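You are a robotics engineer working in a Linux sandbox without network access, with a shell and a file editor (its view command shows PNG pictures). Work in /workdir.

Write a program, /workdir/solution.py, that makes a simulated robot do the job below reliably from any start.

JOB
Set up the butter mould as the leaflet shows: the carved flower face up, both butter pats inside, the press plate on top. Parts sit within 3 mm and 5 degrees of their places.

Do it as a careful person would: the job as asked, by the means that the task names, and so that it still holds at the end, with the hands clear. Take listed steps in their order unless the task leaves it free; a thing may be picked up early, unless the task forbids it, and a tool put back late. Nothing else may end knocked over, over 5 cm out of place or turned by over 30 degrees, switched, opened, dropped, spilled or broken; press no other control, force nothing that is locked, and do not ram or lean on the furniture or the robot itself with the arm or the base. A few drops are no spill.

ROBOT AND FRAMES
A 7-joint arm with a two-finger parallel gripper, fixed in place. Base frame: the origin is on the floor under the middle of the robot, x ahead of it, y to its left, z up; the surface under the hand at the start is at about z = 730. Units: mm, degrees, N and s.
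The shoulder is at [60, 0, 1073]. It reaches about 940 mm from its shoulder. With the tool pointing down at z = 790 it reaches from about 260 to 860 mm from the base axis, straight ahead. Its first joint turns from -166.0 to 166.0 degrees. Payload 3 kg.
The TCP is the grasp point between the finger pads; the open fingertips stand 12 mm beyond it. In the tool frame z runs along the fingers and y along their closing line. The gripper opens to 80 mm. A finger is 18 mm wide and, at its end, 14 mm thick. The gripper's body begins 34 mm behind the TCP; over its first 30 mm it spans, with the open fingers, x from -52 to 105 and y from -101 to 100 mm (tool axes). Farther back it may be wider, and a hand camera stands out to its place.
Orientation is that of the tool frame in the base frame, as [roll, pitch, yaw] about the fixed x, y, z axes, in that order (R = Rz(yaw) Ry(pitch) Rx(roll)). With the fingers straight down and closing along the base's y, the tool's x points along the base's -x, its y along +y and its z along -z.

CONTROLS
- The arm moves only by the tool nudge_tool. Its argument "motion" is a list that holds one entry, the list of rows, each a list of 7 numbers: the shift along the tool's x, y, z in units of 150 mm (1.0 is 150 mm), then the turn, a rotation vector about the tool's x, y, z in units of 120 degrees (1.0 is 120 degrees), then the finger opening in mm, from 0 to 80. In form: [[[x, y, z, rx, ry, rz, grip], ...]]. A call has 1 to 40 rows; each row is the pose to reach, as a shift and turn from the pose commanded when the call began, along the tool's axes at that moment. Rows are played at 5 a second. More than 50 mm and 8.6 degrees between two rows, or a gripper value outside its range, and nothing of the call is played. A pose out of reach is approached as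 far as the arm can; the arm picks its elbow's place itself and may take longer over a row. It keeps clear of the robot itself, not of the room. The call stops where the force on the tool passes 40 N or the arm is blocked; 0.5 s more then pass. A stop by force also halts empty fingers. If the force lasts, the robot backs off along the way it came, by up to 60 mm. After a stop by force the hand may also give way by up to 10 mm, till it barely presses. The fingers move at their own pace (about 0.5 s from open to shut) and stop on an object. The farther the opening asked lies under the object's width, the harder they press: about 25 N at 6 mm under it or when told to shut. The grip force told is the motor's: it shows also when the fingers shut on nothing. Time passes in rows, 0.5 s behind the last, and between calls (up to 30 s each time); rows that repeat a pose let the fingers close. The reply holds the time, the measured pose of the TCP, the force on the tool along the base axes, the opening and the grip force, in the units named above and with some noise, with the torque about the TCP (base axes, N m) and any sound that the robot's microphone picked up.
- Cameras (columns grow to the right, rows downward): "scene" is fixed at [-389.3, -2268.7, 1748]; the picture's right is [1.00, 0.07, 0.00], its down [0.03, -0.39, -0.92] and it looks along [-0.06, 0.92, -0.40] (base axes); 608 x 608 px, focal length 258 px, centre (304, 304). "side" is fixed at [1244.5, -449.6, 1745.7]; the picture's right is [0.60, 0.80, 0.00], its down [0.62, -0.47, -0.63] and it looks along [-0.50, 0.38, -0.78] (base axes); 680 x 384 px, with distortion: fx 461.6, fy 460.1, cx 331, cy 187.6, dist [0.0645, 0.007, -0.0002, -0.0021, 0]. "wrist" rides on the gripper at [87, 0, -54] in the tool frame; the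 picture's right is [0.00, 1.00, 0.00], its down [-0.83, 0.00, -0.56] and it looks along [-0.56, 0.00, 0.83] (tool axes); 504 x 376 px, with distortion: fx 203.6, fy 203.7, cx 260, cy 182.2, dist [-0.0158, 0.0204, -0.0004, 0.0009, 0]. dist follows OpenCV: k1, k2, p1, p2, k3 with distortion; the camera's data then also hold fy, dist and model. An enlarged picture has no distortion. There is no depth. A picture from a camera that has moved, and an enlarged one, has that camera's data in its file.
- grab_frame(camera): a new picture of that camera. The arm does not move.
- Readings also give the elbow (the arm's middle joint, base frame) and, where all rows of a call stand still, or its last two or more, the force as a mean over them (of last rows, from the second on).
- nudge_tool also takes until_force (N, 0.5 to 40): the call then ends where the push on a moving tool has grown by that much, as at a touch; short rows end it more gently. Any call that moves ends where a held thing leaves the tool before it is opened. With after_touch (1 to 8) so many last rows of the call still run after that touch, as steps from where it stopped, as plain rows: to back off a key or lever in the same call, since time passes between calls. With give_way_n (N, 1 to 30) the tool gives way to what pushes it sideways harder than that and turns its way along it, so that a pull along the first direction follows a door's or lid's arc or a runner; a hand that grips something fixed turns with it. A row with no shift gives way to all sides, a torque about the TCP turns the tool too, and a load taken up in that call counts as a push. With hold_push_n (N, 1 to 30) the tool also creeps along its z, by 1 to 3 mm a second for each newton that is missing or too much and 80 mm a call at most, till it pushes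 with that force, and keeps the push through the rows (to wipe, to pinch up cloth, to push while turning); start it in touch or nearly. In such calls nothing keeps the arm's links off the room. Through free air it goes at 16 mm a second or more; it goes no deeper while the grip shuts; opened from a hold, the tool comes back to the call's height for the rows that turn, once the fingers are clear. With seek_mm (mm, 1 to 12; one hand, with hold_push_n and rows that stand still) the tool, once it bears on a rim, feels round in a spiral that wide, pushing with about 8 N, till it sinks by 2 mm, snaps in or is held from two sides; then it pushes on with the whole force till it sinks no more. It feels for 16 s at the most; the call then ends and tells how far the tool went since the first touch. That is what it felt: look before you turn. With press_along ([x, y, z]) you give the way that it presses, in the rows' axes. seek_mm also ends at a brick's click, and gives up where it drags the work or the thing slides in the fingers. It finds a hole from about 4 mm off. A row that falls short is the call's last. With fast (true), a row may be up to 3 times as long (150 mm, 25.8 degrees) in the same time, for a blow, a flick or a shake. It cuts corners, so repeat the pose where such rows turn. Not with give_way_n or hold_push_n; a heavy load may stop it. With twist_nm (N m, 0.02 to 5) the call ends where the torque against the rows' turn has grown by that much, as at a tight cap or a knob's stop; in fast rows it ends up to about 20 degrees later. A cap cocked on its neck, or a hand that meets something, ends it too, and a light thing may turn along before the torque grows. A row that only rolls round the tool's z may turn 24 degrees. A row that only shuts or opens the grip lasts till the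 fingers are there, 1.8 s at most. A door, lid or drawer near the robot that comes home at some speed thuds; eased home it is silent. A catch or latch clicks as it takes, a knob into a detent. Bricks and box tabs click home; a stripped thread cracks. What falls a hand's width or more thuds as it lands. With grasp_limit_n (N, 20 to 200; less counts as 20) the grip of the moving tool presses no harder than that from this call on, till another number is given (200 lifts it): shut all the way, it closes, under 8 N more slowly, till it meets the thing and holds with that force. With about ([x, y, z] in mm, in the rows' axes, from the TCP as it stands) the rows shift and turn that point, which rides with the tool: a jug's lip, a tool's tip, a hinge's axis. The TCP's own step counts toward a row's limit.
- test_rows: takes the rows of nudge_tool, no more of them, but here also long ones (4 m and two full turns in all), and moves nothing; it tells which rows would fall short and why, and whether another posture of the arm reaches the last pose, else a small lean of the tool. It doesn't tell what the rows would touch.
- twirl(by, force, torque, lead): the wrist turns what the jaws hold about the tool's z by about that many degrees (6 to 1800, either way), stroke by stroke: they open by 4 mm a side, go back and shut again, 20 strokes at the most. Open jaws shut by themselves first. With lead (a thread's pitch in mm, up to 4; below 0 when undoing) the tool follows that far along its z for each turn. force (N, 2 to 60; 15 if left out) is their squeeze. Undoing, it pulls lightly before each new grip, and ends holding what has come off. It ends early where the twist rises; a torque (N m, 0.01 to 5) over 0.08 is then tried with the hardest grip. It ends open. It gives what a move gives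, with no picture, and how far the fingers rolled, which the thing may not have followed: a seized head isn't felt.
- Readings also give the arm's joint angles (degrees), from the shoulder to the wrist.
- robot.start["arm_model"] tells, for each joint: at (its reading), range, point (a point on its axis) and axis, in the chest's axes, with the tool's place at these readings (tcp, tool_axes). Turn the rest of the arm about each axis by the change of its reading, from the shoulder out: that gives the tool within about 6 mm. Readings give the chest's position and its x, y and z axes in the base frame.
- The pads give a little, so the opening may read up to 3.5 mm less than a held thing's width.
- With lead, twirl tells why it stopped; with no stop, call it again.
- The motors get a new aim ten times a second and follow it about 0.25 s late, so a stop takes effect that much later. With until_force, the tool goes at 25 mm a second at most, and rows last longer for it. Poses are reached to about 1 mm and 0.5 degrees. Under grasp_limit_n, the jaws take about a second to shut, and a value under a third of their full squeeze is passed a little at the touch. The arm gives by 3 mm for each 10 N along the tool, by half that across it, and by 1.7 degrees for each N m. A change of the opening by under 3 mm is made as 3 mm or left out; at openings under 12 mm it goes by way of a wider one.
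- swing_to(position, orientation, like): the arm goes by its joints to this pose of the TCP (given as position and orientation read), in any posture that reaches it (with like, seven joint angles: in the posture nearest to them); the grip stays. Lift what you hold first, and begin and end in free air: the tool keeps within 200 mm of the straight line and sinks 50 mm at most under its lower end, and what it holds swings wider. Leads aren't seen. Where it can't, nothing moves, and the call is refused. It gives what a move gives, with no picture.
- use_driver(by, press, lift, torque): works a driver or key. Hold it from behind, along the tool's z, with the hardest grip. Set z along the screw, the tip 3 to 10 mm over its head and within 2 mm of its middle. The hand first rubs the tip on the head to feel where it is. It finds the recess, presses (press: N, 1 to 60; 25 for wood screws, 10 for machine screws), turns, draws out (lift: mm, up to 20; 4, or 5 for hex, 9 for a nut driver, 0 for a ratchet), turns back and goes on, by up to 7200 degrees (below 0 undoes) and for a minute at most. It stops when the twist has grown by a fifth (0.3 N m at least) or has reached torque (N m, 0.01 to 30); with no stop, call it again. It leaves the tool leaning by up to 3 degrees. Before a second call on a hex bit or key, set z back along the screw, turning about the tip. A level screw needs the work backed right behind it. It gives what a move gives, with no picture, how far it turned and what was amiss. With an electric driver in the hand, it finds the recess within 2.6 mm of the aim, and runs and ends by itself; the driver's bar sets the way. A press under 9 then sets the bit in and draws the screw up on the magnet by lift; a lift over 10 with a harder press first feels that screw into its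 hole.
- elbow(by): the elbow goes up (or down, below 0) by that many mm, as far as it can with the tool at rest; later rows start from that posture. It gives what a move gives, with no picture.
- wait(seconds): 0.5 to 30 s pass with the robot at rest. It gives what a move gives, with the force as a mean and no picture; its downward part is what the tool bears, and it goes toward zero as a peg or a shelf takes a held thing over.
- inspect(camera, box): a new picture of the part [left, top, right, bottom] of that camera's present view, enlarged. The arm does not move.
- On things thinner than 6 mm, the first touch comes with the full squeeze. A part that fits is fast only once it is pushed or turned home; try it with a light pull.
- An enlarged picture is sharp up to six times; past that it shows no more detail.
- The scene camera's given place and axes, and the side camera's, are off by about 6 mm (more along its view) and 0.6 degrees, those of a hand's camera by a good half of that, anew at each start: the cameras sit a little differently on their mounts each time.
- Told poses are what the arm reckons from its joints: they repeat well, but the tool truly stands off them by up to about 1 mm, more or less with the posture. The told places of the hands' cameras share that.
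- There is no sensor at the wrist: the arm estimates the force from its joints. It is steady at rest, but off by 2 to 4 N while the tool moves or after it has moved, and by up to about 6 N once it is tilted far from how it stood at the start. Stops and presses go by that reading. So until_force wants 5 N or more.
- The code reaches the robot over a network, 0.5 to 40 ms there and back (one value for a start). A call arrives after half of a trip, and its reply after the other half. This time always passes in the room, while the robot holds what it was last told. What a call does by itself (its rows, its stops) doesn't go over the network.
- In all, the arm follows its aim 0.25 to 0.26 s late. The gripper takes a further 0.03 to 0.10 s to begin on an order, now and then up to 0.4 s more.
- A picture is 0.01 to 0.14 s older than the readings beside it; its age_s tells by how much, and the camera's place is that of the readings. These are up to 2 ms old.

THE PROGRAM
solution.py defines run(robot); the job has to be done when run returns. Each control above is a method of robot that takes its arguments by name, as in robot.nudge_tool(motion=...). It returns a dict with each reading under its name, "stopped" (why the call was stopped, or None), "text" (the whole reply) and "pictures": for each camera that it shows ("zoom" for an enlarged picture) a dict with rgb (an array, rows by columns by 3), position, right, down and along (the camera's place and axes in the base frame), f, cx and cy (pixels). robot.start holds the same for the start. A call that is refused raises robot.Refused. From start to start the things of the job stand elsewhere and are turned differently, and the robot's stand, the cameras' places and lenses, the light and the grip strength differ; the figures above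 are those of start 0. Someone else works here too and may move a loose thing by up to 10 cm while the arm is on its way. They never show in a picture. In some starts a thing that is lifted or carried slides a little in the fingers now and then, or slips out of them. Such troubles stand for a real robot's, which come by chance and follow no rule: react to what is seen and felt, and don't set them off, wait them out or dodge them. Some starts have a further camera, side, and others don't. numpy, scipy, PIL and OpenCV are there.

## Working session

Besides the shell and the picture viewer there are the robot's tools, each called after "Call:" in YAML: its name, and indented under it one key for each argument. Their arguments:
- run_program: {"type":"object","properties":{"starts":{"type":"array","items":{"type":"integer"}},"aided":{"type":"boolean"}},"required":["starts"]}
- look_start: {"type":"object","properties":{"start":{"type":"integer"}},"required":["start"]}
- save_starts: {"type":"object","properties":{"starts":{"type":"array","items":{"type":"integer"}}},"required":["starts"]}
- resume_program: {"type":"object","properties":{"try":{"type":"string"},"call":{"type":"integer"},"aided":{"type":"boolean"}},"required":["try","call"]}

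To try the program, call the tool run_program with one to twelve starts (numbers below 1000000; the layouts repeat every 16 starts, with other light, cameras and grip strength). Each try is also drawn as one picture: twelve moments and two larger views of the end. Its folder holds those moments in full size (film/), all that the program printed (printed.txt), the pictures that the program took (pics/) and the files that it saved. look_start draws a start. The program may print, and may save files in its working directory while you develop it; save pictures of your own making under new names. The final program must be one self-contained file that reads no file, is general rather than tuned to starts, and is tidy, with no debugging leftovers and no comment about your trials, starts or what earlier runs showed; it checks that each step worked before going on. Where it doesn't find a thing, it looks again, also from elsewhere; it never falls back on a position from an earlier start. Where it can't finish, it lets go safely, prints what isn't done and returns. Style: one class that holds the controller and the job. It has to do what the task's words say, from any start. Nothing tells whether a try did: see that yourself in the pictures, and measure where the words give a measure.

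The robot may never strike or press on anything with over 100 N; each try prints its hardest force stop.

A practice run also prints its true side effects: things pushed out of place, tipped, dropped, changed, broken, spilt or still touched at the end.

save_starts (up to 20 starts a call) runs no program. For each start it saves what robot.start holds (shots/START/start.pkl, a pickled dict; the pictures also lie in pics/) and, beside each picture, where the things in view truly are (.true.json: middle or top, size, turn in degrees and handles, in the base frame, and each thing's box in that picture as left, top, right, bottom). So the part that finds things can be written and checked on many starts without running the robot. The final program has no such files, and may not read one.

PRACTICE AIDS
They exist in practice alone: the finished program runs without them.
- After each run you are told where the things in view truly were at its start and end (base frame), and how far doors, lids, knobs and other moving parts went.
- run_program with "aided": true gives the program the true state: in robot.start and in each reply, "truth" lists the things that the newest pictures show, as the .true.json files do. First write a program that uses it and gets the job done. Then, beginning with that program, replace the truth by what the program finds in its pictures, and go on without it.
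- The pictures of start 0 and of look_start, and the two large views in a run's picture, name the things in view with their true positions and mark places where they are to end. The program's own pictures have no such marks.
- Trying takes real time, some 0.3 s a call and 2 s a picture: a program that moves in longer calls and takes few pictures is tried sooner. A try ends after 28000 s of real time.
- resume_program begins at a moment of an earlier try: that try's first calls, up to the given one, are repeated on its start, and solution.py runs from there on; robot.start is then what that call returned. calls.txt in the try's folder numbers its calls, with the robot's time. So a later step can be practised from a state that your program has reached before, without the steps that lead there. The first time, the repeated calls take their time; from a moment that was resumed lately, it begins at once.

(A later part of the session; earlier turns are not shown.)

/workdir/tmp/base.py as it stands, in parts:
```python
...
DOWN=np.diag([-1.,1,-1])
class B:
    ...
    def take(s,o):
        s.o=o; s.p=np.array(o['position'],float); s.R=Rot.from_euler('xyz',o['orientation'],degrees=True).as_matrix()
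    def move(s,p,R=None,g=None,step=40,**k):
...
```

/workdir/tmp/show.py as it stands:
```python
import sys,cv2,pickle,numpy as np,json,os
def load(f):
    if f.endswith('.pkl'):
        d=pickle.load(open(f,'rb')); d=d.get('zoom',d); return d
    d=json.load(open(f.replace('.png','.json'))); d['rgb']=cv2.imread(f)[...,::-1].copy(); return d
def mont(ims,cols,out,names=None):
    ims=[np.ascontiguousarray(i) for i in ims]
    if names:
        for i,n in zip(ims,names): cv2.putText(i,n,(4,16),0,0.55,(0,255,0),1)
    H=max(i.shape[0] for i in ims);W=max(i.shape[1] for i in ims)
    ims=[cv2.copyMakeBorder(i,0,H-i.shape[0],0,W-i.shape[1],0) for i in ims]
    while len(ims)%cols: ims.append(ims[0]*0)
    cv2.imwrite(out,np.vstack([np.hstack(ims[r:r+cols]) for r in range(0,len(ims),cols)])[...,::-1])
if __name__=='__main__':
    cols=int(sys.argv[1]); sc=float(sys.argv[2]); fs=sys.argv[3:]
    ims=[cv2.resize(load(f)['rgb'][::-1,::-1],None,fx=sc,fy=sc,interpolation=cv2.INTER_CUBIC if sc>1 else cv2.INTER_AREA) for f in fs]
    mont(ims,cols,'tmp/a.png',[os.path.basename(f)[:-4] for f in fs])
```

```bash
cd /workdir; head -48 runs/006_start2/printed.txt | cut -c1-330; python3 tmp/show.py 3 1 runs/006_start2/{h,p}_*.pkl
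```

```text
move [600   0 950] -> [6.002e+02 3.000e-01 9.503e+02] [-179.9, -0.1, 180.0] None [-1.4, 1.9, 0.2] 80.2 [0.9, 7.9, -0.8, 127.7, 0.1, 44.4, 0.0] []
move [6.002e+02 3.000e-01 9.000e+02] -> [6.002e+02 6.000e-01 9.004e+02] [180.0, 0.0, 180.0] None [-2.1, 0.4, -0.6] 80.2 [0.8, 13.3, -0.8, 129.2, 0.3, 37.5, -0.2] []
move [ 747. -197.  900.] -> [ 747.1 -197.   899.2] [179.9, -0.2, 161.2] None [-1.3, 0.8, -1.1] 69.9 [-10.6, 40.3, -6.8, 85.2, 5.5, 55.0, -0.2] []
move [ 747.  -197.   779.5] -> [ 747.5 -197.3  779.7] [-179.9, 0.1, 160.8] None [-1.4, 1.0, -1.1] 69.9 [-11.2, 52.0, -5.9, 83.8, 6.5, 44.4, -0.2] []
move [ 747.  -197.   779.5] -> [ 746.5 -197.9  779.6] [-179.9, 0.1, 160.8] None [-2.6, 0.1, -0.7] 69.9 [-11.2, 51.9, -5.9, 84.0, 6.5, 44.3, -0.3] []
move [ 747.  -197.   779.5] -> [ 746.7 -196.   778.7] [-179.9, 0.1, 161.3] None [0.3, -0.7, 0.5] 69.9 [-11.2, 52.0, -5.8, 84.0, 6.3, 44.2, -0.6] []
move [ 747.  -197.   779.5] -> [ 747.1 -197.5  779.7] [179.9, -0.3, 160.8] None [-0.8, -0.2, 0.0] 69.9 [-11.4, 52.2, -5.8, 83.4, 6.6, 45.1, -0.4] []
move [ 747.  -197.   754.5] -> [ 748.  -198.1  758.7] [-179.4, 0.6, 160.6] None [-4.9, 0.1, 7.2] 69.9 [-11.0, 54.5, -6.1, 82.9, 6.4, 42.4, 0.2] []
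grip time: 11.3 | position: [748.3, -197.8, 758.2] | orientation: [-179.1, 0.8, 160.8] | contact_force: [-2.0, 1.0, 7.0] | mean force: [-3.46, -0.43, 6.33] | moment: [-0.67, -0.08, 0.02] | finger_gap: 53.6 | grasp_force: 22.0 | joint angles: [-10.8, 54.5, -6.3, 83.
move [ 747. -197.  900.] -> [ 746.6 -198.5  896.5] [178.9, -0.7, 161.2] None [-1.7, 0.0, -3.0] 53.6 [-11.6, 40.7, -6.0, 84.8, 6.1, 55.4, -0.9] []
move [650.  40. 900.] -> [649.3  39.4 898.9] [-180.0, -0.1, 90.0] stopped in row 9: the held thing left the tool; the commanded pose is now the measured one [-0.2, 0.2, 1.0] 0.0 [19.3, 21.2, -15.9, 118.2, 8.8, 41.6, 87.9] []
move [650.   40.  798.5] -> [650.3  40.4 802.5] [-179.9, -0.2, 90.0] stopped in row 3: the force on the tool passed its limit at 135 N (the readings are from after the stop); the commanded pose is now the measured one [-0.7, 1.1, 0.9] 0.0 [17.0, 32.8, -12.7, 117.1, 13.4, 31.6, 84.8] []
move [650.   40.  798.5] -> [649.9  40.1 802.3] [-179.9, -0.1, 90.0] None [-4.1, 2.1, 9.3] 0.0 [17.1, 32.8, -12.7, 117.2, 13.4, 31.5, 84.8] []
move [650.   40.  798.5] -> [649.8  40.  802.3] [-180.0, -0.1, 90.0] None [-5.2, 3.3, 15.5] 0.0 [17.1, 32.8, -12.7, 117.2, 13.5, 31.3, 84.8] []
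move [650.   40.  798.5] -> [650.   40.1 802.3] [-179.8, 0.1, 90.0] None [-10.2, 1.0, 25.1] 0.0 [17.2, 32.9, -12.9, 117.0, 13.2, 31.7, 85.0] []
move [650.   40.  778.5] -> [651.2  40.3 802.2] [-179.9, 0.0, 90.0] stopped in row 2: the force on the tool changed by as much as was asked; the commanded pose now lies on the row's line, as far along as the tool got [-1.1, 0.5, 4.3] 0.0 [17.2, 32.9, -12.9, 116.9, 13.4, 31.6, 84.9] []
time: 19.6 | position: [651.2, 40.3, 802.2] | orientation: [-179.9, 0.0, 90.0] | contact_force: [-1.1, 0.5, 4.3] | moment: [-0.07, -0.36, 0.11] | finger_gap: 0.0 | grasp_force: 17.3 | joint angles: [17.2, 32.9, -12.9, 116.9, 13.4, 31.6, 84.9] | elbow: [294.0, 53.0, 1295.1] | joints allow a turn about the tool's z of: [60.0, -340
[651.1, 40.3, 802.2] [-1.1, 0.3, 4.0]
grip time: 22.0 | position: [650.7, 40.3, 800.7] | orientation: [-180.0, 0.0, 90.0] | contact_force: [-1.0, 0.0, -1.6] | mean force: [-0.92, 0.09, -0.33] | moment: [-0.1, -0.26, 0.11] | finger_gap: 70.3 | grasp_force: 0.1 | joint angles: [17.2, 33.0, -12.8, 117.1, 
move [650.  40. 900.] -> [649.5  40.2 901.3] [-180.0, 0.0, 90.0] None [-1.8, 0.1, 1.2] 70.3 [19.9, 21.0, -16.4, 118.2, 8.8, 41.9, 88.0] []
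move [649.5  40.2 900. ] -> [649.7  40.1 899.1] [-180.0, 0.0, 90.0] None [-0.9, -0.9, -1.6] 70.3 [19.8, 21.3, -16.4, 118.1, 8.9, 41.7, 87.9] []
move [743. 295. 900.] -> [743.7 295.3 899.5] [-179.9, 0.2, 89.9] None [-0.3, -0.8, -0.5] 36.5 [30.9, 46.7, -10.6, 74.5, 8.7, 59.8, 109.2] []
move [743. 295. 838.] -> [743.5 294.6 839. ] [179.9, 0.0, 89.9] None [-0.4, 0.4, 0.6] 36.5 [30.4, 51.7, -9.9, 75.1, 9.6, 54.0, 108.7] []
move [743. 295. 838.] -> [742.4 295.4 837.4] [-180.0, 0.0, 90.0] None [-1.1, 0.4, 1.1] 36.5 [30.5, 51.7, -9.9, 75.3, 9.6, 53.8, 108.7] []
move [743. 295. 838.] -> [742.9 294.7 838.2] [-180.0, 0.0, 90.0] None [-1.3, -1.6, 0.9] 36.5 [30.5, 51.7, -9.9, 75.2, 9.6, 53.9, 108.7] []
move [743. 295. 838.] -> [742.8 294.9 838.1] [-180.0, 0.0, 90.0] None [-1.3, -1.8, 1.0] 36.5 [30.5, 51.7, -9.9, 75.2, 9.6, 53.9, 108.7] []
move [743. 295. 813.] -> [743.4 295.9 813.4] [179.9, 0.0, 90.0] None [-0.9, 0.3, 1.3] 36.5 [30.3, 54.3, -9.6, 74.3, 9.9, 52.1, 108.6] []
grip time: 30.9 | position: [743.3, 295.7, 813.0] | orientation: [179.9, 0.0, 90.0] | contact_force: [-0.6, -0.5, 1.2] | mean force: [-0.72, -0.44, 1.16] | moment: [-0.02, -0.14, 0.15] | finger_gap: 11.8 | grasp_force: 22.0 | joint angles: [30.3, 54.3, -9.6, 74.3, 
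move [743. 295. 900.] -> [743.2 294.1 900. ] [-180.0, 0.0, 90.0] None [-1.3, 0.4, -1.8] 11.8 [30.9, 46.4, -10.6, 75.0, 8.9, 59.4, 108.9] []
move [616.  40. 900.] -> [616.7  39.4 899.5] [-179.8, -0.4, 90.0] None [-0.9, -0.6, -1.7] 11.8 [20.8, 16.6, -16.9, 125.3, 8.1, 39.3, 88.3] []
move [616.  40. 851.] -> [616.3  39.7 850.8] [179.9, 0.1, 90.1] None [-0.1, -0.5, -2.2] 11.8 [20.0, 22.4, -15.4, 125.6, 10.6, 33.1, 86.7] []
move [616.  40. 851.] -> [615.7  40.4 851.4] [179.9, 0.1, 90.1] None [-1.6, -0.3, -1.5] 11.8 [20.1, 22.2, -15.4, 125.8, 10.5, 33.1, 86.8] []
move [616.  40. 851.] -> [616.2  39.7 850.8] [180.0, 0.0, 90.1] None [-1.8, -0.1, -1.7] 11.8 [19.9, 22.4, -15.4, 125.6, 10.6, 33.1, 86.6] []
move [616.  40. 851.] -> [616.2  39.8 850.8] [179.9, 0.1, 90.1] None [-1.8, -0.1, -1.7] 11.8 [20.0, 22.4, -15.4, 125.6, 10.6, 33.1, 86.7] []
move [616.  40. 823.] -> [615.9  40.2 831.1] [-180.0, 0.0, 89.7] stopped in row 6: the force on the tool changed by as much as was asked; the commanded pose now lies on the row's line, as far along as the tool got [-0.8, 0.4, 0.8] 11.8 [19.5, 25.0, -14.6, 125.4, 11.9, 30.9, 86.2] []
time: 39.1 | position: [615.9, 40.2, 831.1] | orientation: [-180.0, 0.0, 89.7] | contact_force: [-0.8, 0.4, 0.8] | moment: [-0.22, 0.07, 0.07] | finger_gap: 11.8 | grasp_force: 21.8 | joint angles: [19.5, 25.0, -14.6, 125.4, 11.9, 30.9, 86.2] | elbow: [260.9, 48.9, 1326.1] | joints allow a turn about the tool's z of: [60.0, -340
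[615.8, 40.2, 831.1] [-0.4, 0.5, 0.3]
grip time: 41.2 | position: [615.7, 40.2, 831.2] | orientation: [-179.8, -0.2, 89.8] | contact_force: [-1.8, -0.3, -0.1] | mean force: [-1.49, -0.03, -0.02] | moment: [0.07, -0.22, 0.03] | finger_gap: 35.7 | grasp_force: 0.0 | joint angles: [19.2, 25.0, -14.4, 125.
move [616.  40. 900.] -> [615.4  40.2 899.7] [-179.8, -0.2, 89.8] None [-0.1, 1.0, -1.6] 35.7 [21.2, 16.4, -17.1, 125.5, 7.8, 39.3, 88.9] []
move [615.4  40.2 900. ] -> [615.5  40.6 899.6] [179.9, 0.2, 89.8] None [-1.0, 0.9, -0.2] 35.7 [21.4, 16.4, -17.2, 125.7, 7.3, 38.8, 89.3] []
move [687. 295. 900.] -> [686.5 295.3 900.4] [-179.7, -0.1, 90.1] None [-0.3, 1.5, -1.4] 35.7 [33.6, 36.4, -10.1, 92.1, 7.8, 52.3, 110.6] []
move [687. 295. 838.] -> [688.  295.  838.5] [179.7, 0.0, 90.1] None [0.1, 1.1, 0.0] 35.7 [33.3, 42.3, -9.5, 92.3, 8.6, 45.9, 110.1] []
move [687. 295. 838.] -> [686.3 294.9 837.3] [-179.7, 0.1, 90.1] None [-1.5, -0.3, -0.2] 35.7 [33.1, 42.3, -9.3, 92.1, 8.8, 46.5, 110.0] []
move [687. 295. 838.] -> [687.  294.4 837.8] [-179.8, 0.1, 90.1] None [-1.1, 0.0, 0.4] 35.7 [33.1, 42.3, -9.4, 92.2, 8.8, 46.4, 110.0] []
move [687. 295. 838.] -> [687.5 294.9 838.7] [179.8, -0.3, 90.1] None [-1.0, -0.6, 0.2] 35.7 [33.1, 42.1, -9.3, 92.4, 8.9, 45.9, 109.8] []
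move [687. 295. 813.] -> [686.6 295.7 812.9] [179.9, 0.2, 89.7] None [-0.2, 0.9, -1.4] 35.7 [33.3, 44.9, -9.3, 91.8, 9.1, 43.9, 110.4] []
grip time: 50.4 | position: [686.5, 295.7, 813.0] | orientation: [179.9, 0.2, 89.7] | contact_force: [-0.6, 0.8, -1.6] | mean force: [-0.31, 0.98, -1.5] | moment: [-0.2, -0.16, 0.05] | finger_gap: 11.8 | grasp_force: 22.1 | joint angles: [33.2, 44.9, -9.2, 91.8, 9.
move [687. 295. 900.] -> [687.1 294.4 899.7] [179.8, 0.2, 89.7] None [0.4, -0.9, -1.0] 11.8 [34.1, 36.5, -10.6, 92.3, 7.7, 51.9, 111.1] []
```

View /workdir/tmp/a.png

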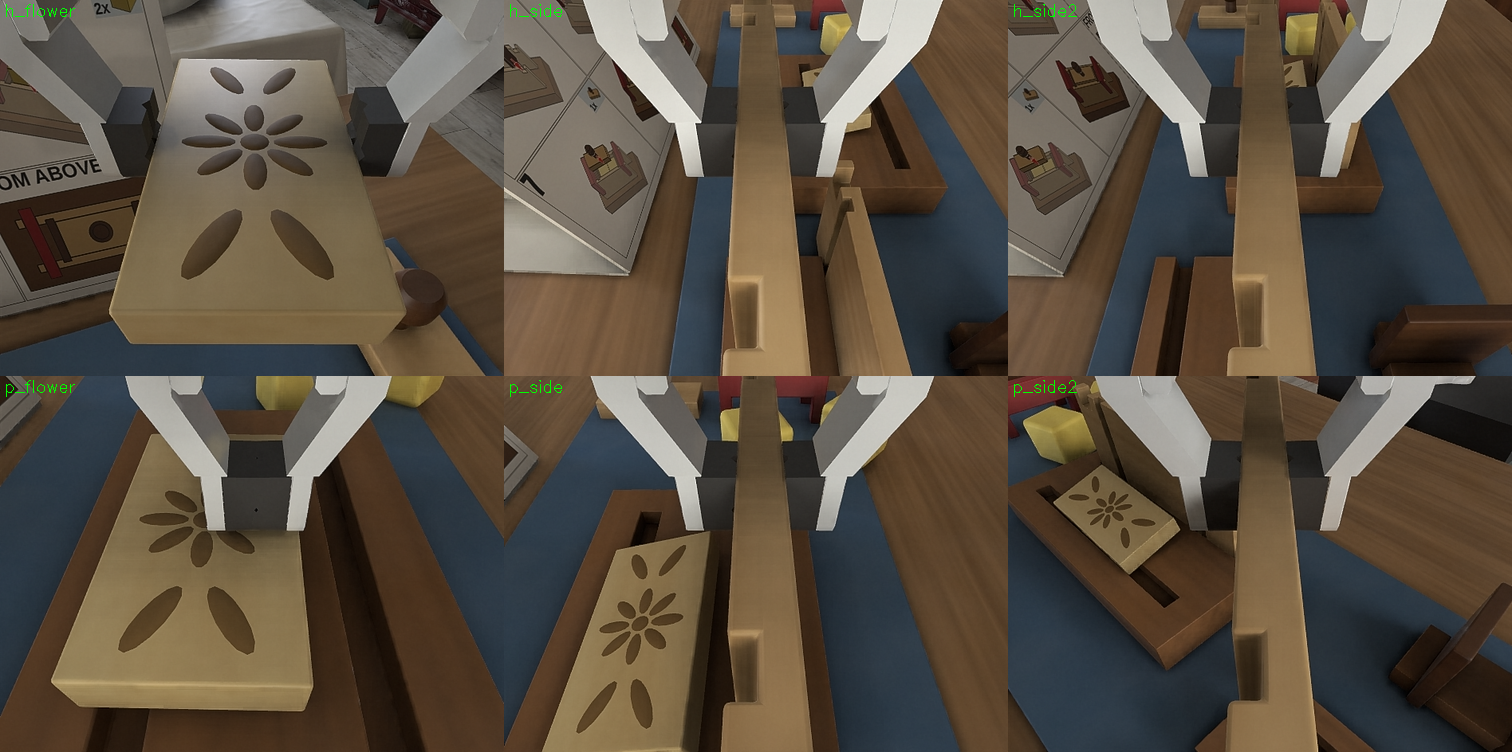

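```bash
cd /workdir; cat tmp/base.py > solution.py; cat >> solution.py <<'E'
def run(robot):
    b=B(robot)
    b.move([650,40,950],DOWN)
    log=[]
    def rel(d,w=(0,0,0),n=1,hold=0,tag='',**k):
        rows=[[*[float(x)*i/n/150 for x in d],*[float(x)*i/n/120 for x in w],80] for i in range(1,n+1)]
        rows+=[rows[-1]]*hold
        o=robot.nudge_tool(motion=[rows],**k); b.take(o); log.append((tag,d,w,b.p,b.R,o['contact_force'],o['time']))
    for i in range(6): rel((0,0,0),tag='zero')
    for s in (0.2,0.5,1,2,4,8,16):
        for i in range(10): rel((0,0,s if i<5 else -s),tag=f'z{s}')
    for s in (0.1,0.3,0.6):
        for i in range(10): rel((s if i<5 else -s,0,0),tag=f'x{s}')
    for s in (0.1,0.3,1):
        for i in range(10): rel((0,0,0),(0,0,s if i<5 else -s),tag=f'r{s}')
    for i in range(10): rel((0,0,8 if i<5 else -8),n=8,tag='n8')
    for i in range(10): rel((0,0,8 if i<5 else -8),n=2,tag='uf',until_force=7)
    for i in range(10): rel((0,0,8 if i<5 else -8),n=1,hold=4,tag='hold')
    pickle.dump(log,open('log.pkl','wb'))
E
```

```text
(no output)
```

Call:
run_program:
  starts: [2]

```text
start 2: the program ran to its end; ended at 144 s after 167 calls; force stops 0; side effects: none; picture: runs/007_start2/film.png
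truly, at the start (base frame, mm): carved flower plate middle [747.0, -197.0, 747.0], turned -19.0 degrees; grooved side board middle [687.0, 295.0, 780.0], turned -90.0 degrees; dark end board middle [585.0, 358.0, 775.0], turned -90.0 degrees; red clamp middle [600.0, -260.0, 766.0], turned -90.0 degrees; butter pat middle [527.0, -194.0, 761.0], turned 51.0 degrees; grooved side board middle [743.0, 295.0, 780.0], turned -90.0 degrees; dark end board middle [585.0, 302.0, 775.0], turned -90.0 degrees; red clamp middle [549.0, -352.0, 761.0], turned -10.0 degrees; butter pat middle [617.0, -164.0, 761.0], turned 17.0 degrees; knobbed press plate middle [730.0, -290.0, 767.0], turned 0.0 degrees; butter mould sole middle [650.0, 40.0, 758.0], turned -90.0 degrees; blue work board middle [660.0, 40.0, 743.0], turned -90.0 degrees
truly, at the end (base frame, mm): carved flower plate middle [747.0, -197.0, 747.0], turned -19.0 degrees; grooved side board middle [687.0, 295.0, 780.0], turned -90.0 degrees; dark end board middle [585.0, 358.0, 775.0], turned -90.0 degrees; red clamp middle [600.0, -260.0, 766.0], turned -90.0 degrees; butter pat middle [527.0, -194.0, 761.0], turned 51.0 degrees; grooved side board middle [743.0, 295.0, 780.0], turned -90.0 degrees; dark end board middle [585.0, 302.0, 775.0], turned -90.0 degrees; red clamp middle [549.0, -352.0, 761.0], turned -10.0 degrees; butter pat middle [617.0, -164.0, 761.0], turned 17.0 degrees; knobbed press plate middle [730.0, -290.0, 767.0], turned 0.0 degrees; butter mould sole middle [650.0, 40.0, 758.0], turned -90.0 degrees; blue work board middle [660.0, 40.0, 743.0], turned -90.0 degrees; butter mould leaflet middle [931.0, 11.0, 863.0], turned -92.0 degrees
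move [650  40 950] -> [649.6  40.7 949.4] [180.0, -0.1, 180.0] None [-1.3, 0.5, 0.0] 80.2 [3.1, 15.6, 0.9, 116.9, -0.4, 47.6, 4.2] []
```

```bash
cd /workdir; python3 -c "
import pickle,numpy as np,itertools
from scipy.spatial.transform import Rotation as Rot
np.set_printoptions(precision=2,suppress=True,linewidth=200)
L=pickle.load(open('runs/007_start2/log.pkl','rb'))
D=np.diag([-1.,1,-1]); p=np.array([650,40,950.]);R=D.copy(); out={}
for tag,d,w,pm,Rm,f,t in L:
    p=p+R@np.array(d); R=R@Rot.from_rotvec(w,degrees=True).as_matrix()
    out.setdefault(tag,[]).append([*(pm-p),*Rot.from_matrix(Rm@R.T).as_rotvec(degrees=True),*f])
for k,v in out.items():
    v=np.array(v); print(k,'mean',v.mean(0)[:6],'dstd',np.diff(v,axis=0).std(0),); print('    x',v[:,0],' y',v[:,1],' z',v[:,2])
"
```

```text
zero mean [-0.6  0.3 -0.3  0.  -0.  -0. ] dstd [0.   0.   0.   0.   0.   0.   0.   0.04 0.06]
    x [-0.6 -0.6 -0.6 -0.6 -0.6 -0.6]  y [0.3 0.3 0.3 0.3 0.3 0.3]  z [-0.3 -0.3 -0.3 -0.3 -0.3 -0.3]
z0.2 mean [-0.57  0.36  0.01  0.   -0.   -0.  ] dstd [0.03 0.03 0.44 0.   0.   0.   0.42 0.07 0.22]
    x [-0.6 -0.6 -0.6 -0.6 -0.6 -0.6 -0.6 -0.5 -0.5 -0.5]  y [0.3 0.3 0.3 0.3 0.4 0.4 0.4 0.4 0.4 0.4]  z [-0.1  0.1  0.3  0.5 -0.3 -0.3 -0.5  0.4  0.1 -0.1]
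z0.5 mean [-0.49  0.2   0.17  0.   -0.   -0.  ] dstd [0.12 0.12 0.58 0.   0.   0.   0.23 0.55 0.4 ]
    x [-0.5 -0.6 -0.6 -0.4 -0.4 -0.4 -0.6 -0.6 -0.4 -0.4]  y [0.4 0.2 0.3 0.1 0.1 0.1 0.1 0.1 0.3 0.3]  z [ 0.4 -0.3  0.3 -0.1  0.6  0.1  0.5 -0.1  0.5 -0.2]
z1 mean [-0.04  0.27 -0.08  0.   -0.   -0.  ] dstd [0.11 0.18 0.26 0.   0.   0.   0.58 0.68 1.  ]
    x [ 0.   0.1  0.1 -0.1 -0.1 -0.1  0.  -0.1  0.  -0.2]  y [0.7 0.3 0.3 0.3 0.1 0.3 0.1 0.1 0.2 0.3]  z [ 0.5  0.  -0.3 -0.4 -0.2 -0.4 -0.1 -0.2  0.1  0.2]
z2 mean [ 0.03  0.08  0.03  0.   -0.   -0.  ] dstd [0.21 0.16 0.31 0.   0.   0.   1.53 1.32 0.62]
    x [-0.1 -0.2  0.2  0.2  0.1  0.2  0.  -0.1 -0.2  0.2]  y [ 0.2  0.   0.2  0.1  0.2 -0.1  0.1  0.1  0.   0. ]  z [-0.2  0.  -0.5  0.1  0.   0.1  0.2  0.4  0.3 -0.1]
z4 mean [ 0.11 -0.17  0.21  0.   -0.   -0.  ] dstd [0.11 0.18 0.44 0.   0.   0.   0.86 0.91 0.64]
    x [0.1 0.1 0.  0.2 0.1 0.2 0.2 0.1 0.  0.1]  y [-0.1 -0.2  0.1 -0.1 -0.1 -0.1 -0.3 -0.1 -0.3 -0.5]  z [ 0.7  0.2  0.1  0.4  0.4 -0.1  0.3  0.5 -0.4  0. ]
z8 mean [ 0.06  0.59  0.04  0.   -0.   -0.  ] dstd [0.14 0.12 0.53 0.   0.   0.   0.88 1.16 0.32]
    x [-0.2  0.   0.   0.1  0.3  0.1  0.2  0.2  0.  -0.1]  y [0.6 0.7 0.6 0.5 0.6 0.4 0.6 0.7 0.6 0.6]  z [-0.6  0.4 -0.1  0.5 -0.1  0.1  0.1  0.5 -0.1 -0.3]
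z16 mean [ 0.08  0.28  0.22  0.   -0.   -0.  ] dstd [0.26 0.16 0.31 0.   0.   0.   0.97 1.56 1.14]
    x [ 0.1  0.5  0.4  0.   0.2 -0.2  0.  -0.1 -0.1  0. ]  y [0.5 0.6 0.4 0.4 0.2 0.  0.3 0.2 0.2 0. ]  z [ 0.7  0.7  0.2 -0.1  0.2  0.4  0.   0.1 -0.2  0.2]
x0.1 mean [ 0.35  0.    0.    0.   -0.   -0.  ] dstd [0.1  0.   0.   0.   0.   0.   0.   0.07 0.07]
    x [0.2 0.3 0.4 0.5 0.6 0.5 0.4 0.3 0.2 0.1]  y [0. 0. 0. 0. 0. 0. 0. 0. 0. 0.]  z [0. 0. 0. 0. 0. 0. 0. 0. 0. 0.]
x0.3 mean [ 0.14  0.17 -0.17  0.   -0.   -0.  ] dstd [0.25 0.52 0.08 0.   0.   0.   0.66 0.25 0.55]
    x [ 0.4  0.2  0.4  0.2  0.4  0.1 -0.2  0.1 -0.2  0. ]  y [ 0.   0.7  0.6 -0.2 -0.2 -0.2 -0.2  0.7  0.6 -0.1]  z [ 0.  -0.1 -0.2 -0.1 -0.2 -0.2 -0.2 -0.3 -0.2 -0.2]
x0.6 mean [ 0.1   0.27  0.12  0.   -0.   -0.  ] dstd [0.33 0.61 0.15 0.   0.   0.   0.41 0.84 0.6 ]
    x [ 0.  -0.2  0.3  0.4  0.3 -0.3 -0.2  0.2  0.4  0.1]  y [ 0.6  0.   0.   0.6 -0.1  0.   0.7  0.   0.8  0.1]  z [0.  0.3 0.2 0.2 0.  0.  0.1 0.2 0.2 0. ]
r0.1 mean [ 0.1   0.16  0.1  -0.    0.    0.05] dstd [0.   0.06 0.   0.   0.   0.21 0.33 0.25 0.43]
    x [0.1 0.1 0.1 0.1 0.1 0.1 0.1 0.1 0.1 0.1]  y [0.2 0.2 0.2 0.2 0.2 0.1 0.1 0.2 0.1 0.1]  z [0.1 0.1 0.1 0.1 0.1 0.1 0.1 0.1 0.1 0.1]
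r0.3 mean [ 0.08  0.1   0.1   0.   -0.    0.05] dstd [0.06 0.06 0.   0.   0.   0.24 0.54 0.35 0.41]
    x [0.1 0.1 0.1 0.1 0.1 0.1 0.1 0.  0.1 0. ]  y [0.1 0.1 0.1 0.1 0.1 0.2 0.1 0.1 0.1 0. ]  z [0.1 0.1 0.1 0.1 0.1 0.1 0.1 0.1 0.1 0.1]
r1 mean [ 0.01  0.02  0.14 -0.   -0.   -0.05] dstd [0.03 0.07 0.03 0.   0.   0.07 0.76 0.98 0.79]
    x [0.1 0.  0.  0.  0.  0.  0.  0.  0.  0. ]  y [ 0.   0.   0.1  0.1  0.1  0.   0.   0.  -0.1  0. ]  z [0.1 0.1 0.1 0.1 0.1 0.1 0.2 0.2 0.2 0.2]
n8 mean [ 0.01  0.09 -0.08  0.   -0.   -0.1 ] dstd [0.31 0.28 0.43 0.   0.   0.   0.94 0.95 0.7 ]
    x [ 0.1  0.5 -0.1 -0.4 -0.1  0.   0.1 -0.1 -0.1  0.2]  y [-0.1 -0.3  0.2  0.4  0.1  0.2  0.1  0.  -0.1  0.4]  z [-0.2  0.3 -0.2 -0.2 -0.3  0.3 -0.3  0.1  0.1 -0.4]
uf mean [ 0.38  0.34 -0.07  0.   -0.   -0.1 ] dstd [0.13 0.16 0.2  0.   0.   0.   0.89 1.44 1.03]
    x [0.3 0.4 0.5 0.4 0.5 0.3 0.4 0.5 0.3 0.2]  y [ 0.6  0.4  0.5  0.4  0.5  0.4  0.4  0.3 -0.1  0. ]  z [ 0.2 -0.1  0.   0.1 -0.2 -0.2 -0.3 -0.3  0.1  0. ]
hold mean [ 0.09  0.28  0.13  0.   -0.   -0.1 ] dstd [0.35 0.41 0.42 0.   0.   0.   1.03 1.41 1.57]
    x [ 0.2  0.4  0.3 -0.3  0.  -0.2 -0.4  0.3  0.4  0.2]  y [ 0.1  0.1 -0.2  0.8  0.7  0.6  0.7  0.1  0.  -0.1]  z [ 0.1  0.3 -0.2  0.6  0.3  0.3  0.1  0.  -0.4  0.2]
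```

```bash
cd /workdir; python3 tmp/show.py 4 0.8 $(for i in $(seq 0 15); do echo shots/$i/pics/000_wrist.png; done)
```

```text
(no output)
```

View /workdir/tmp/a.png

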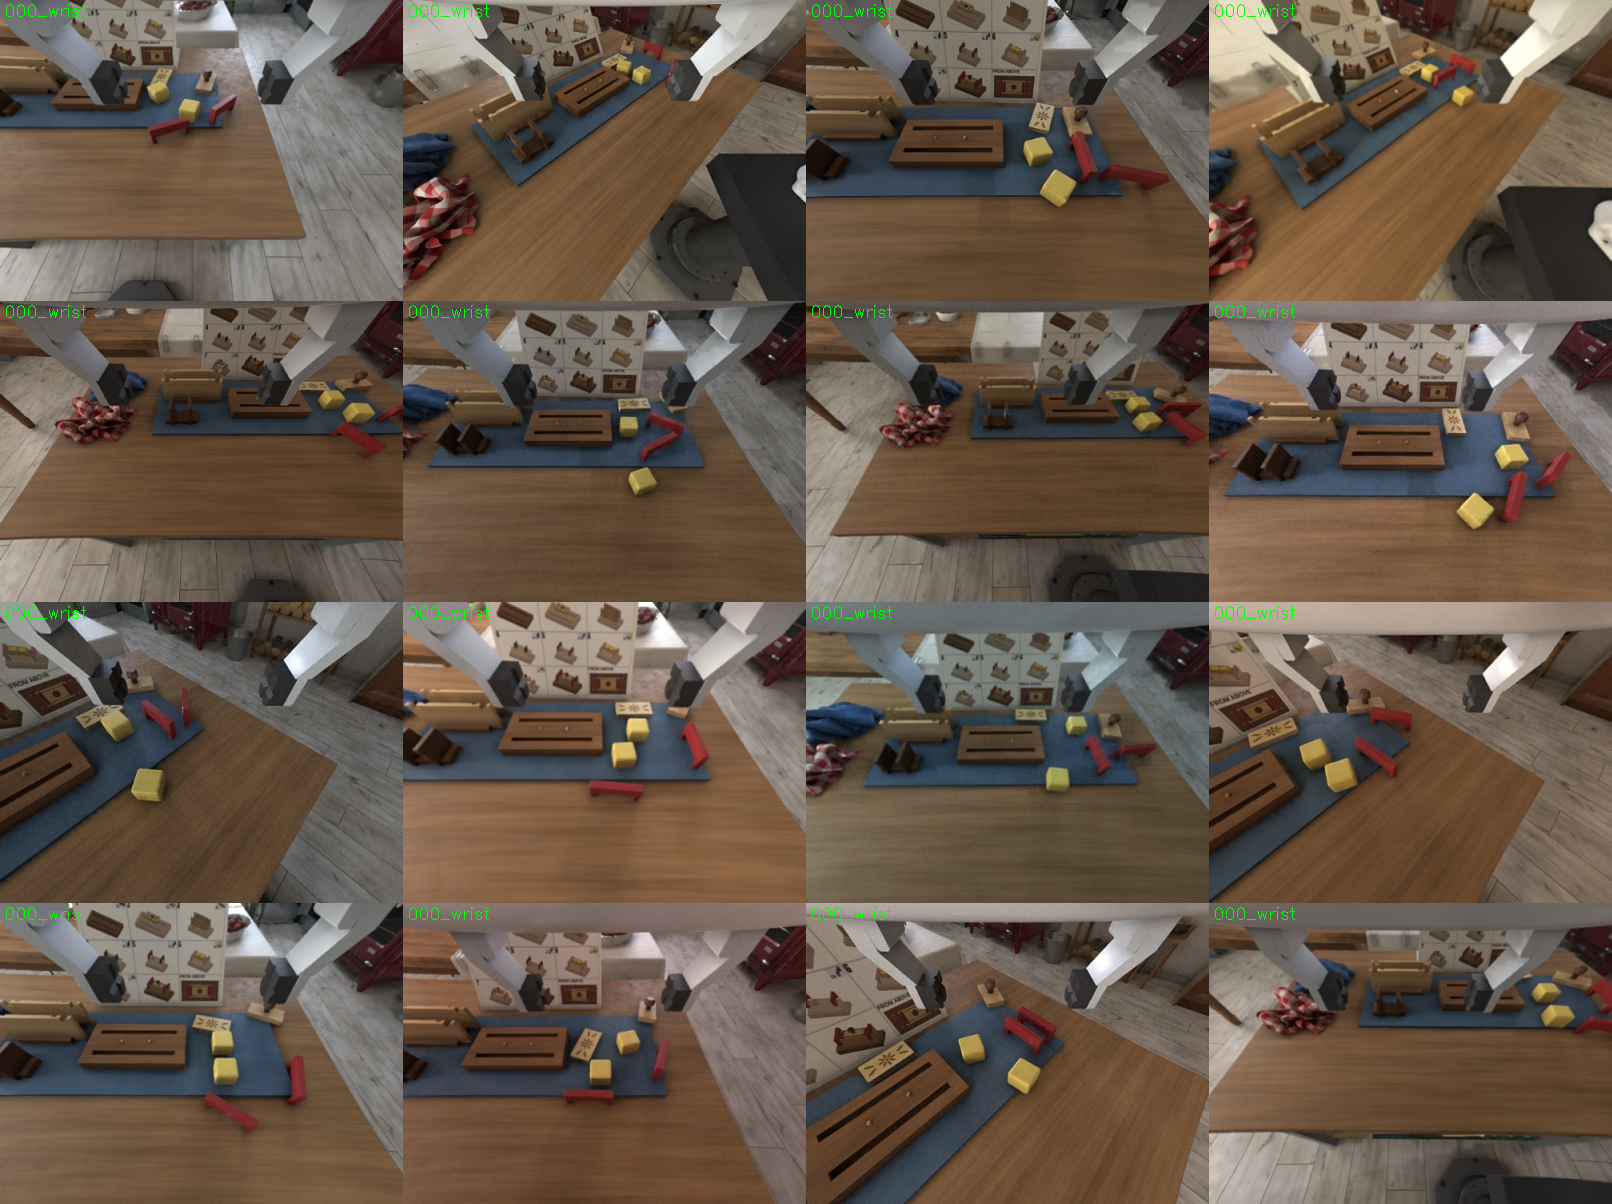

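```bash
mkdir -p /workdir/src; cd /workdir; cat > src/geo.py <<'E'
"""Sets up the butter mould as the leaflet shows, guided by the wrist camera and by touch.

Lengths are in mm and angles in degrees; poses are 4 x 4 matrices. A part's origin is the middle
of its underside. The mould's frame is the sole's: x along it, y across it, z up.
"""
from itertools import product
from types import SimpleNamespace as Record

import cv2
import numpy as np
from scipy.ndimage import gaussian_filter1d, maximum_filter1d
from scipy.spatial.transform import Rotation

UP = np.array([0.0, 0.0, 1.0])


# ---------------------------------------------------------------- poses

def pose(position=(0, 0, 0), rotation=None):
    matrix = np.eye(4)
    matrix[:3, 3] = position
    if rotation is not None:
        matrix[:3, :3] = rotation
    return matrix


def shift(x=0.0, y=0.0, z=0.0):
    return pose((x, y, z))


def turn(axis, angle):
    return pose(rotation=Rotation.from_euler(axis, angle, degrees=True).as_matrix())


def inverse(frame):
    return pose(-frame[:3, :3].T @ frame[:3, 3], frame[:3, :3].T)


def carry(frame, points):
    return np.asarray(points, float) @ frame[:3, :3].T + frame[:3, 3]


def from_step(step):
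    """The pose of a shift and a rotation vector, given as six numbers."""
    return pose(step[:3], Rotation.from_rotvec(step[3:], degrees=True).as_matrix())


def to_step(frame):
    return np.r_[frame[:3, 3], Rotation.from_matrix(frame[:3, :3]).as_rotvec(degrees=True)]


def unit(vectors):
    return vectors / np.maximum(np.linalg.norm(vectors, axis=-1, keepdims=True), 1e-9)


def heading(vector):
    return np.degrees(np.arctan2(vector[1], vector[0]))


def wrap(angle, period=360.0):
    return (angle + period / 2) % period - period / 2


# ---------------------------------------------------------------- shapes made of boxes

def box(x0, x1, y0, y1, z0, z1):
    return np.sort(np.array([[x0, y0, z0], [x1, y1, z1]], float), axis=0)


def box_distance(points, boxes):
    """Signed distance of each point from the nearest of the boxes."""
    middle, half = boxes.mean(1), (boxes[:, 1] - boxes[:, 0]) / 2
    over = np.abs(points[..., None, :] - middle) - half
    return (np.linalg.norm(np.maximum(over, 0), axis=-1) + np.minimum(over.max(-1), 0)).min(-1)


def ray_hits(eye, points, boxes):
    """Tells for each point whether one of the boxes stands between it and the eye."""
    rays = points - eye
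    rays = np.where(np.abs(rays) < 1e-9, 1e-9, rays)[:, None]
    first, second = (boxes[:, 0] - eye) / rays, (boxes[:, 1] - eye) / rays
    enter, leave = np.minimum(first, second).max(-1), np.maximum(first, second).min(-1)
    return ((enter < leave) & (enter < 1) & (leave > 0)).any(1)


def make_shape(solids, cuts=(), extras=(), bevel=0.0, spacing=3.0):
    """A body of solids less cuts: its boxes, and points along its outer edges.

    Extras stand for round features; they hide and collide, but give no edges.
    """
    every = np.array([*solids, *cuts])
    grid = [np.unique(every[:, :, axis]) for axis in range(3)]
    cells = np.stack(np.meshgrid(*[(g[1:] + g[:-1]) / 2 for g in grid], indexing="ij"), -1)
    filled = box_distance(cells, np.array(solids)) < 0
    if len(cuts):
        filled &= box_distance(cells, np.array(cuts)) > 0
    boxes, left = [], filled.copy()
    while left.any():
        low = np.argwhere(left)[0]
        high = low + 1
        for axis in range(3):
            while high[axis] < left.shape[axis] and filled[tuple(
                    slice(a, b + (k == axis)) for k, (a, b) in enumerate(zip(low, high)))].all():
                high[axis] += 1
        left[tuple(map(slice, low, high))] = False
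        boxes.append([[grid[k][i] for k, i in enumerate(end)] for end in (low, high)])
    edges, axes = [], np.eye(3)
    for along in range(3):
        first, second = (along + 1) % 3, (along + 2) % 3
        padded = np.pad(filled.transpose(first, second, along), 1)
        for i, j in product(range(len(grid[first])), range(len(grid[second]))):
            around = padded[i:i + 2, j:j + 2]
            for a, b in product((0, 1), repeat=2):
                outer = around[a, b] & (around.sum((0, 1)) == 1)
                for low, high in grid[along][np.flatnonzero(np.diff(outer))].reshape(-1, 2):
                    low, high = low + bevel + 0.5, high - bevel - 0.5
                    count = int(np.clip(round((high - low) / spacing), 2, 40))
                    for at in low + (np.arange(count) + 0.5) / count * (high - low):
                        point = grid[first][i] * axes[first] + grid[second][j] * axes[second] + at * axes[along]
                        edges.append([point, axes[along], (1 - 2 * a) * axes[first], (1 - 2 * b) * axes[second]])
    boxes = np.array([*boxes, *extras])
    return Record(boxes=boxes, edges=np.array(edges), bevel=bevel,
                  bounds=np.array([boxes[:, 0].min(0), boxes[:, 1].max(0)]))


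BOTH = (1, -1)
SHAPES = {
    "sole": make_shape([box(-125, 125, -65, 65, 0, 30)],
                       [box(-101, 101, 27 * s, 41 * s, 20, 30) for s in BOTH],
                       [box(28 * s, 36 * s, -4, 4, 30, 36) for s in BOTH], 0.3, 4),
    "flower": make_shape([box(-53, 53, -27, 27, 0, 14)], bevel=1.0),
    "side": make_shape([box(-100, 100, -6, 6, 0, 76)],
                       [box(75 * s, 93 * s, -6, 6, 64, 76) for s in BOTH]
                       + [box(53.5 * s, 65.5 * s, 1, 6, 0, 76) for s in BOTH], bevel=1.0),
    "end": make_shape([box(-5, 5, -32.5, 32.5, 0, 66)], bevel=1.0),
    "clamp": make_shape([box(-8, 8, -53, 53, 0, 52)], [box(-8, 8, -41, 41, 0, 24)], bevel=1.0),
    "pat": make_shape([box(-24.5, 24.5, -25, 25, 0, 42)], bevel=3.5),
    "press": make_shape([box(-53, 53, -27, 27, 0, 14)],
                        extras=[box(-8, 8, -8, 8, 14, 28), box(-15, 15, -15, 15, 28, 54)], bevel=1.0),
}
E
cat > tmp/dims.py <<'E'
import sys; sys.path[:0]=['tmp','src']
from geo import *
from show import load,mont
np.set_printoptions(precision=2,suppress=True,linewidth=200)
def mkview(c):
    A=np.array([c['right'],c['down'],c['along']]).T; u,_,vt=np.linalg.svd(A)
    return Record(told=pose(c['position'],u@vt),f=c['f'],centre=np.array([c['cx'],c['cy']])-OFF,rgb=c['rgb'],
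       img=cv2.GaussianBlur(np.log(c['rgb'].astype(np.float32)+25),(0,0),0.8))
OFF=float(sys.argv[1]) if len(sys.argv)>1 else 0.5
def outline(v,cam,sh,T,others):
    eye=carry(inverse(T),cam[:3,3]); P,t,n1,n2=sh.edges.transpose(1,0,2)
    C=P-sh.bevel*(n1+n2); d=unit(eye-C); f1,f2=(d*n1).sum(1),(d*n2).sum(1)
    m=unit(np.cross(t,d)); m*=np.sign((m*(n1+n2)).sum(1))[:,None]
    sil=(f1>0)!=(f2>0)
    Q=C+sh.bevel*np.where(sil[:,None],m,(n1+n2)*.7071)
    ok=(np.maximum(f1,f2)>0.08)&(np.abs((d*t).sum(1))<.97)
    W=carry(T,P+0.4*(n1+n2))
    for s2,T2 in others:
        I=inverse(T2); ok&=~ray_hits(carry(I,cam[:3,3]),carry(I,W),s2.boxes)
    M=inverse(cam)@T; q=carry(M,Q); ok&=q[:,2]>10
    uv=v.centre+v.f*q[:,:2]/q[:,2:]; tq=t@M[:3,:3].T
    tt=unit(tq[:,:2]-q[:,:2]/q[:,2:]*tq[:,2:]); n=np.c_[-tt[:,1],tt[:,0]]
    g=np.c_[n,-(n*q[:,:2]).sum(1)/q[:,2]]*v.f/q[:,2:]
    gl=g@M[:3,:3]; sg=np.sign((gl*(n1+n2)).sum(1))[:,None]; n=n*sg; g=g*sg; gl=gl*sg
    ok&=(uv>6).all(1)&(uv<np.array([498,370])).all(1)
    J=np.c_[gl,np.radians(np.cross(Q,gl)),-g,-np.radians(np.cross(q,g))]
    return uv[ok],n[ok],J[ok],v.f/q[ok,2],np.flatnonzero(ok),sil[ok]
def prof(v,uv,n,R):
    s=np.arange(-R-1,R+2.); t=np.c_[-n[:,1],n[:,0]]; acc=0
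    for k in (-2,0,2):
        m=(uv[:,None]+k*t[:,None]+s[None,:,None]*n[:,None]).astype(np.float32)
        acc=acc+cv2.remap(v.img,m[...,0],m[...,1],cv2.INTER_LINEAR,borderMode=cv2.BORDER_REPLICATE)
    return np.linalg.norm(acc[:,2:]-acc[:,:-2],axis=-1)/6
def fit(views,parts,Rs,E,camfree=True):
    for Rmm in Rs:
        n=len(parts); H=np.eye(6*n+6)*1e-3; b=np.zeros(6*n+6); rec=[]
        pr=1/np.array([3,3,3,.4,.4,.4])**2*(1 if camfree else 1e6); H[-6:,-6:]+=np.diag(pr); b[-6:]-=pr*to_step(E)*camfree
        for vi,v in enumerate(views):
            cam=v.told@E
            for i,p in enumerate(parts):
                uv,nn,J,sc,idx,sil=outline(v,cam,SHAPES[p[0]],p[1],[(SHAPES[a],T) for a,T in parts])
                if len(uv)<3: continue
                R=int(Rmm*sc.mean()*2+2); G=prof(v,uv,nn,R); s=np.arange(-R,R+1)
                pk=(G>=maximum_filter1d(G,3,axis=1)); pk[:,[0,-1]]=0
                k=(pk*G*np.exp(-.5*(s/(Rmm*sc[:,None]))**2)).argmax(1).clip(1,2*R-1); r=np.arange(len(k))
                a,c,d=G[r,k-1],G[r,k],G[r,k+1]; off=s[k]+np.clip(.5*(a-d)/np.minimum(a-2*c+d,-1e-6),-.5,.5)
                w=c**2/(c**2+.03**2)/(1+(off/sc/(Rmm*.5))**2)/sc**2
                ii=np.r_[6*i:6*i+6,6*n:6*n+6]; H[np.ix_(ii,ii)]+=J.T@(J*w[:,None]); b[ii]+=J.T@(w*off)
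                rec.append((vi,i,uv,nn,off,sc,idx,c,sil))
        x=np.linalg.solve(H,b); E=E@from_step(x[-6:])
        for i,p in enumerate(parts): p[1]=p[1]@from_step(x[6*i:6*i+6])
    return E,rec
if __name__=='__main__':
    names='sole_a sole_b sole_c sole_d sole_e sole_f side_a side_b side_c side_d end_a clamp_a pat_a press_a flower_a'.split()
    views=[mkview(load(f'runs/004_start2/{n}.pkl')) for n in names]+[mkview(load(f'runs/003_start2/z{n}.pkl')) for n in (2,3,4,5)]
    names+=['z2','z3','z4','z5']
    P=lambda k,x,y,z,a:[k,shift(x,y,z)@turn('z',a)]
    parts=[P('sole',650,40,740,-90),P('side',687,295,742,-90),P('side',743,295,742,-90),P('end',585,302,742,-90),P('end',585,358,742,-90),P('clamp',600,-260,740,-90),P('pat',617,-164,740,17),P('flower',747,-197,740,-19),P('press',730,-290,740,0)]
    E,_=fit(views[:6]+[views[15]],parts[:1],[4,4,3,2,1,1],np.eye(4)); print(to_step(E))
    E,rec=fit(views,parts,[2,2,1.5,1,1,.7,.7,.7],E); print(to_step(E))
    for k,T in parts: print(k,T[:3,3],Rotation.from_matrix(T[:3,:3]).as_euler('xyz',degrees=True))
    ims=[v.rgb.copy() for v in views]; D={}
    for vi,i,uv,nn,off,sc,idx,c,sil in rec:
        for a,o,s,cc in zip(uv,off,sc,c): cv2.circle(ims[vi],tuple(int(x*8) for x in a),8,(0,255,0) if abs(o/s)<.4 and cc>.015 else (255,0,255),-1,cv2.LINE_AA,3)
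        e=SHAPES[parts[i][0]].edges[idx]
        for ee,o,s,cc,si in zip(e,off,sc,c,sil):
            if cc>.02: D.setdefault((parts[i][0],tuple(np.where(ee[1]>0,np.nan,np.abs(ee[0])).astype(str)),'sil' if si else 'cre'),[]).append(o/s)
    for k in sorted(D):
        if len(D[k])>7: print(k[0],*k[1],k[2],len(D[k]),np.round(np.median(D[k]),2),np.round(np.std(D[k]),2))
    mont([i[::-1,::-1] for i in ims[:16]],4,'tmp/a.png',names)
E
python3 tmp/dims.py
```

```text
[ 0.71  3.47  3.   -0.51  0.09  0.01]
[ 1.48  4.6   2.53 -0.21 -0.11  0.09]
sole [650.62  39.17 745.19] [  0.09   0.08 -90.01]
side [687.27 294.08 746.8 ] [  0.26  -0.25 -89.81]
side [743.34 294.01 746.96] [  0.22  -0.3  -89.9 ]
end [585.22 301.18 746.71] [ -0.39  -0.16 -90.14]
end [585.23 357.68 746.73] [ -0.15  -0.17 -90.66]
clamp [ 600.46 -261.95  745.02] [ -0.05  -1.12 -89.43]
pat [ 618.07 -164.54  744.35] [ 1.33 -1.72 17.52]
flower [ 747.64 -197.78  744.83] [  0.12  -0.24 -18.87]
press [ 729.87 -290.27  739.36] [ 0.64 -0.3  -0.04]
clamp 8.0 41.0 nan cre 21 0.39 0.34
clamp 8.0 53.0 nan sil 48 0.01 0.1
clamp 8.0 nan 24.0 sil 26 -0.26 0.13
clamp 8.0 nan 52.0 cre 62 0.38 0.38
clamp 8.0 nan 52.0 sil 61 0.04 0.31
clamp nan 41.0 0.0 sil 8 -0.02 0.14
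clamp nan 53.0 52.0 sil 16 0.03 0.18
end 5.0 32.5 nan cre 70 0.08 0.54
end 5.0 32.5 nan sil 221 -0.27 0.45
end 5.0 nan 0.0 sil 94 -0.12 0.53
end 5.0 nan 66.0 cre 102 -0.33 0.54
end 5.0 nan 66.0 sil 102 -0.18 0.45
end nan 32.5 0.0 sil 10 0.11 0.57
end nan 32.5 66.0 cre 8 0.08 0.21
end nan 32.5 66.0 sil 12 -0.23 0.18
flower 53.0 27.0 nan cre 11 -0.05 0.28
flower 53.0 27.0 nan sil 16 0.02 0.53
flower 53.0 nan 0.0 sil 38 -0.11 0.22
flower 53.0 nan 14.0 cre 34 0.26 0.27
flower 53.0 nan 14.0 sil 32 0.09 0.12
flower nan 27.0 0.0 sil 83 0.04 0.21
flower nan 27.0 14.0 cre 70 0.35 0.16
flower nan 27.0 14.0 sil 77 0.05 0.1
pat 24.5 25.0 nan cre 9 1.67 1.16
pat 24.5 25.0 nan sil 44 -0.38 0.37
pat 24.5 nan 0.0 sil 14 -0.12 0.08
pat 24.5 nan 42.0 cre 14 0.01 0.26
pat 24.5 nan 42.0 sil 51 0.08 0.14
pat nan 25.0 0.0 sil 28 -0.38 0.29
pat nan 25.0 42.0 cre 27 0.2 0.43
pat nan 25.0 42.0 sil 42 -0.18 0.31
press 53.0 27.0 nan sil 20 -0.08 0.91
press 53.0 nan 0.0 sil 43 -0.15 0.85
press 53.0 nan 14.0 cre 51 -0.36 1.26
press 53.0 nan 14.0 sil 11 -0.36 0.84
press nan 27.0 0.0 sil 30 -0.41 0.83
press nan 27.0 14.0 cre 106 -0.03 0.24
press nan 27.0 14.0 sil 15 -0.93 0.87
side 100.0 6.0 nan cre 102 0.18 0.53
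side 100.0 6.0 nan sil 305 0.13 0.42
side 100.0 nan 0.0 sil 18 -0.08 0.65
side 100.0 nan 76.0 sil 24 0.26 0.7
side 53.5 6.0 nan cre 24 0.19 0.3
side 53.5 6.0 nan sil 145 0.1 0.36
side 53.5 nan 76.0 sil 20 0.16 0.34
side 65.5 6.0 nan cre 140 0.18 0.83
side 65.5 6.0 nan sil 40 0.34 0.41
side 65.5 nan 76.0 cre 24 1.02 0.68
side 75.0 6.0 nan sil 39 -0.34 0.43
side 75.0 nan 76.0 sil 27 -0.5 0.26
side 93.0 6.0 nan cre 25 0.36 0.65
side 93.0 6.0 nan sil 33 0.52 0.69
side 93.0 nan 76.0 cre 27 1.18 0.54
side nan 1.0 0.0 sil 12 0.31 0.26
side nan 1.0 76.0 cre 24 0.33 0.21
side nan 1.0 76.0 sil 17 0.29 0.24
side nan 6.0 0.0 sil 306 -0.25 0.76
side nan 6.0 64.0 cre 55 0.01 0.39
side nan 6.0 64.0 sil 38 0.12 0.19
side nan 6.0 76.0 cre 270 0.24 0.31
side nan 6.0 76.0 sil 269 0.09 0.19
sole 101.0 nan 30.0 cre 27 0.12 0.47
sole 101.0 nan 30.0 sil 9 0.25 0.03
sole 125.0 65.0 nan cre 8 0.24 0.3
sole 125.0 65.0 nan sil 14 -0.57 0.06
sole 125.0 nan 0.0 sil 56 -0.22 0.53
sole 125.0 nan 30.0 cre 56 0.31 0.4
sole 125.0 nan 30.0 sil 140 0.04 0.32
sole nan 27.0 30.0 cre 91 0.32 0.2
sole nan 27.0 30.0 sil 228 0.35 0.23
sole nan 41.0 30.0 cre 230 0.12 0.24
sole nan 41.0 30.0 sil 88 0.31 0.24
sole nan 65.0 30.0 sil 206 -0.01 0.29
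```

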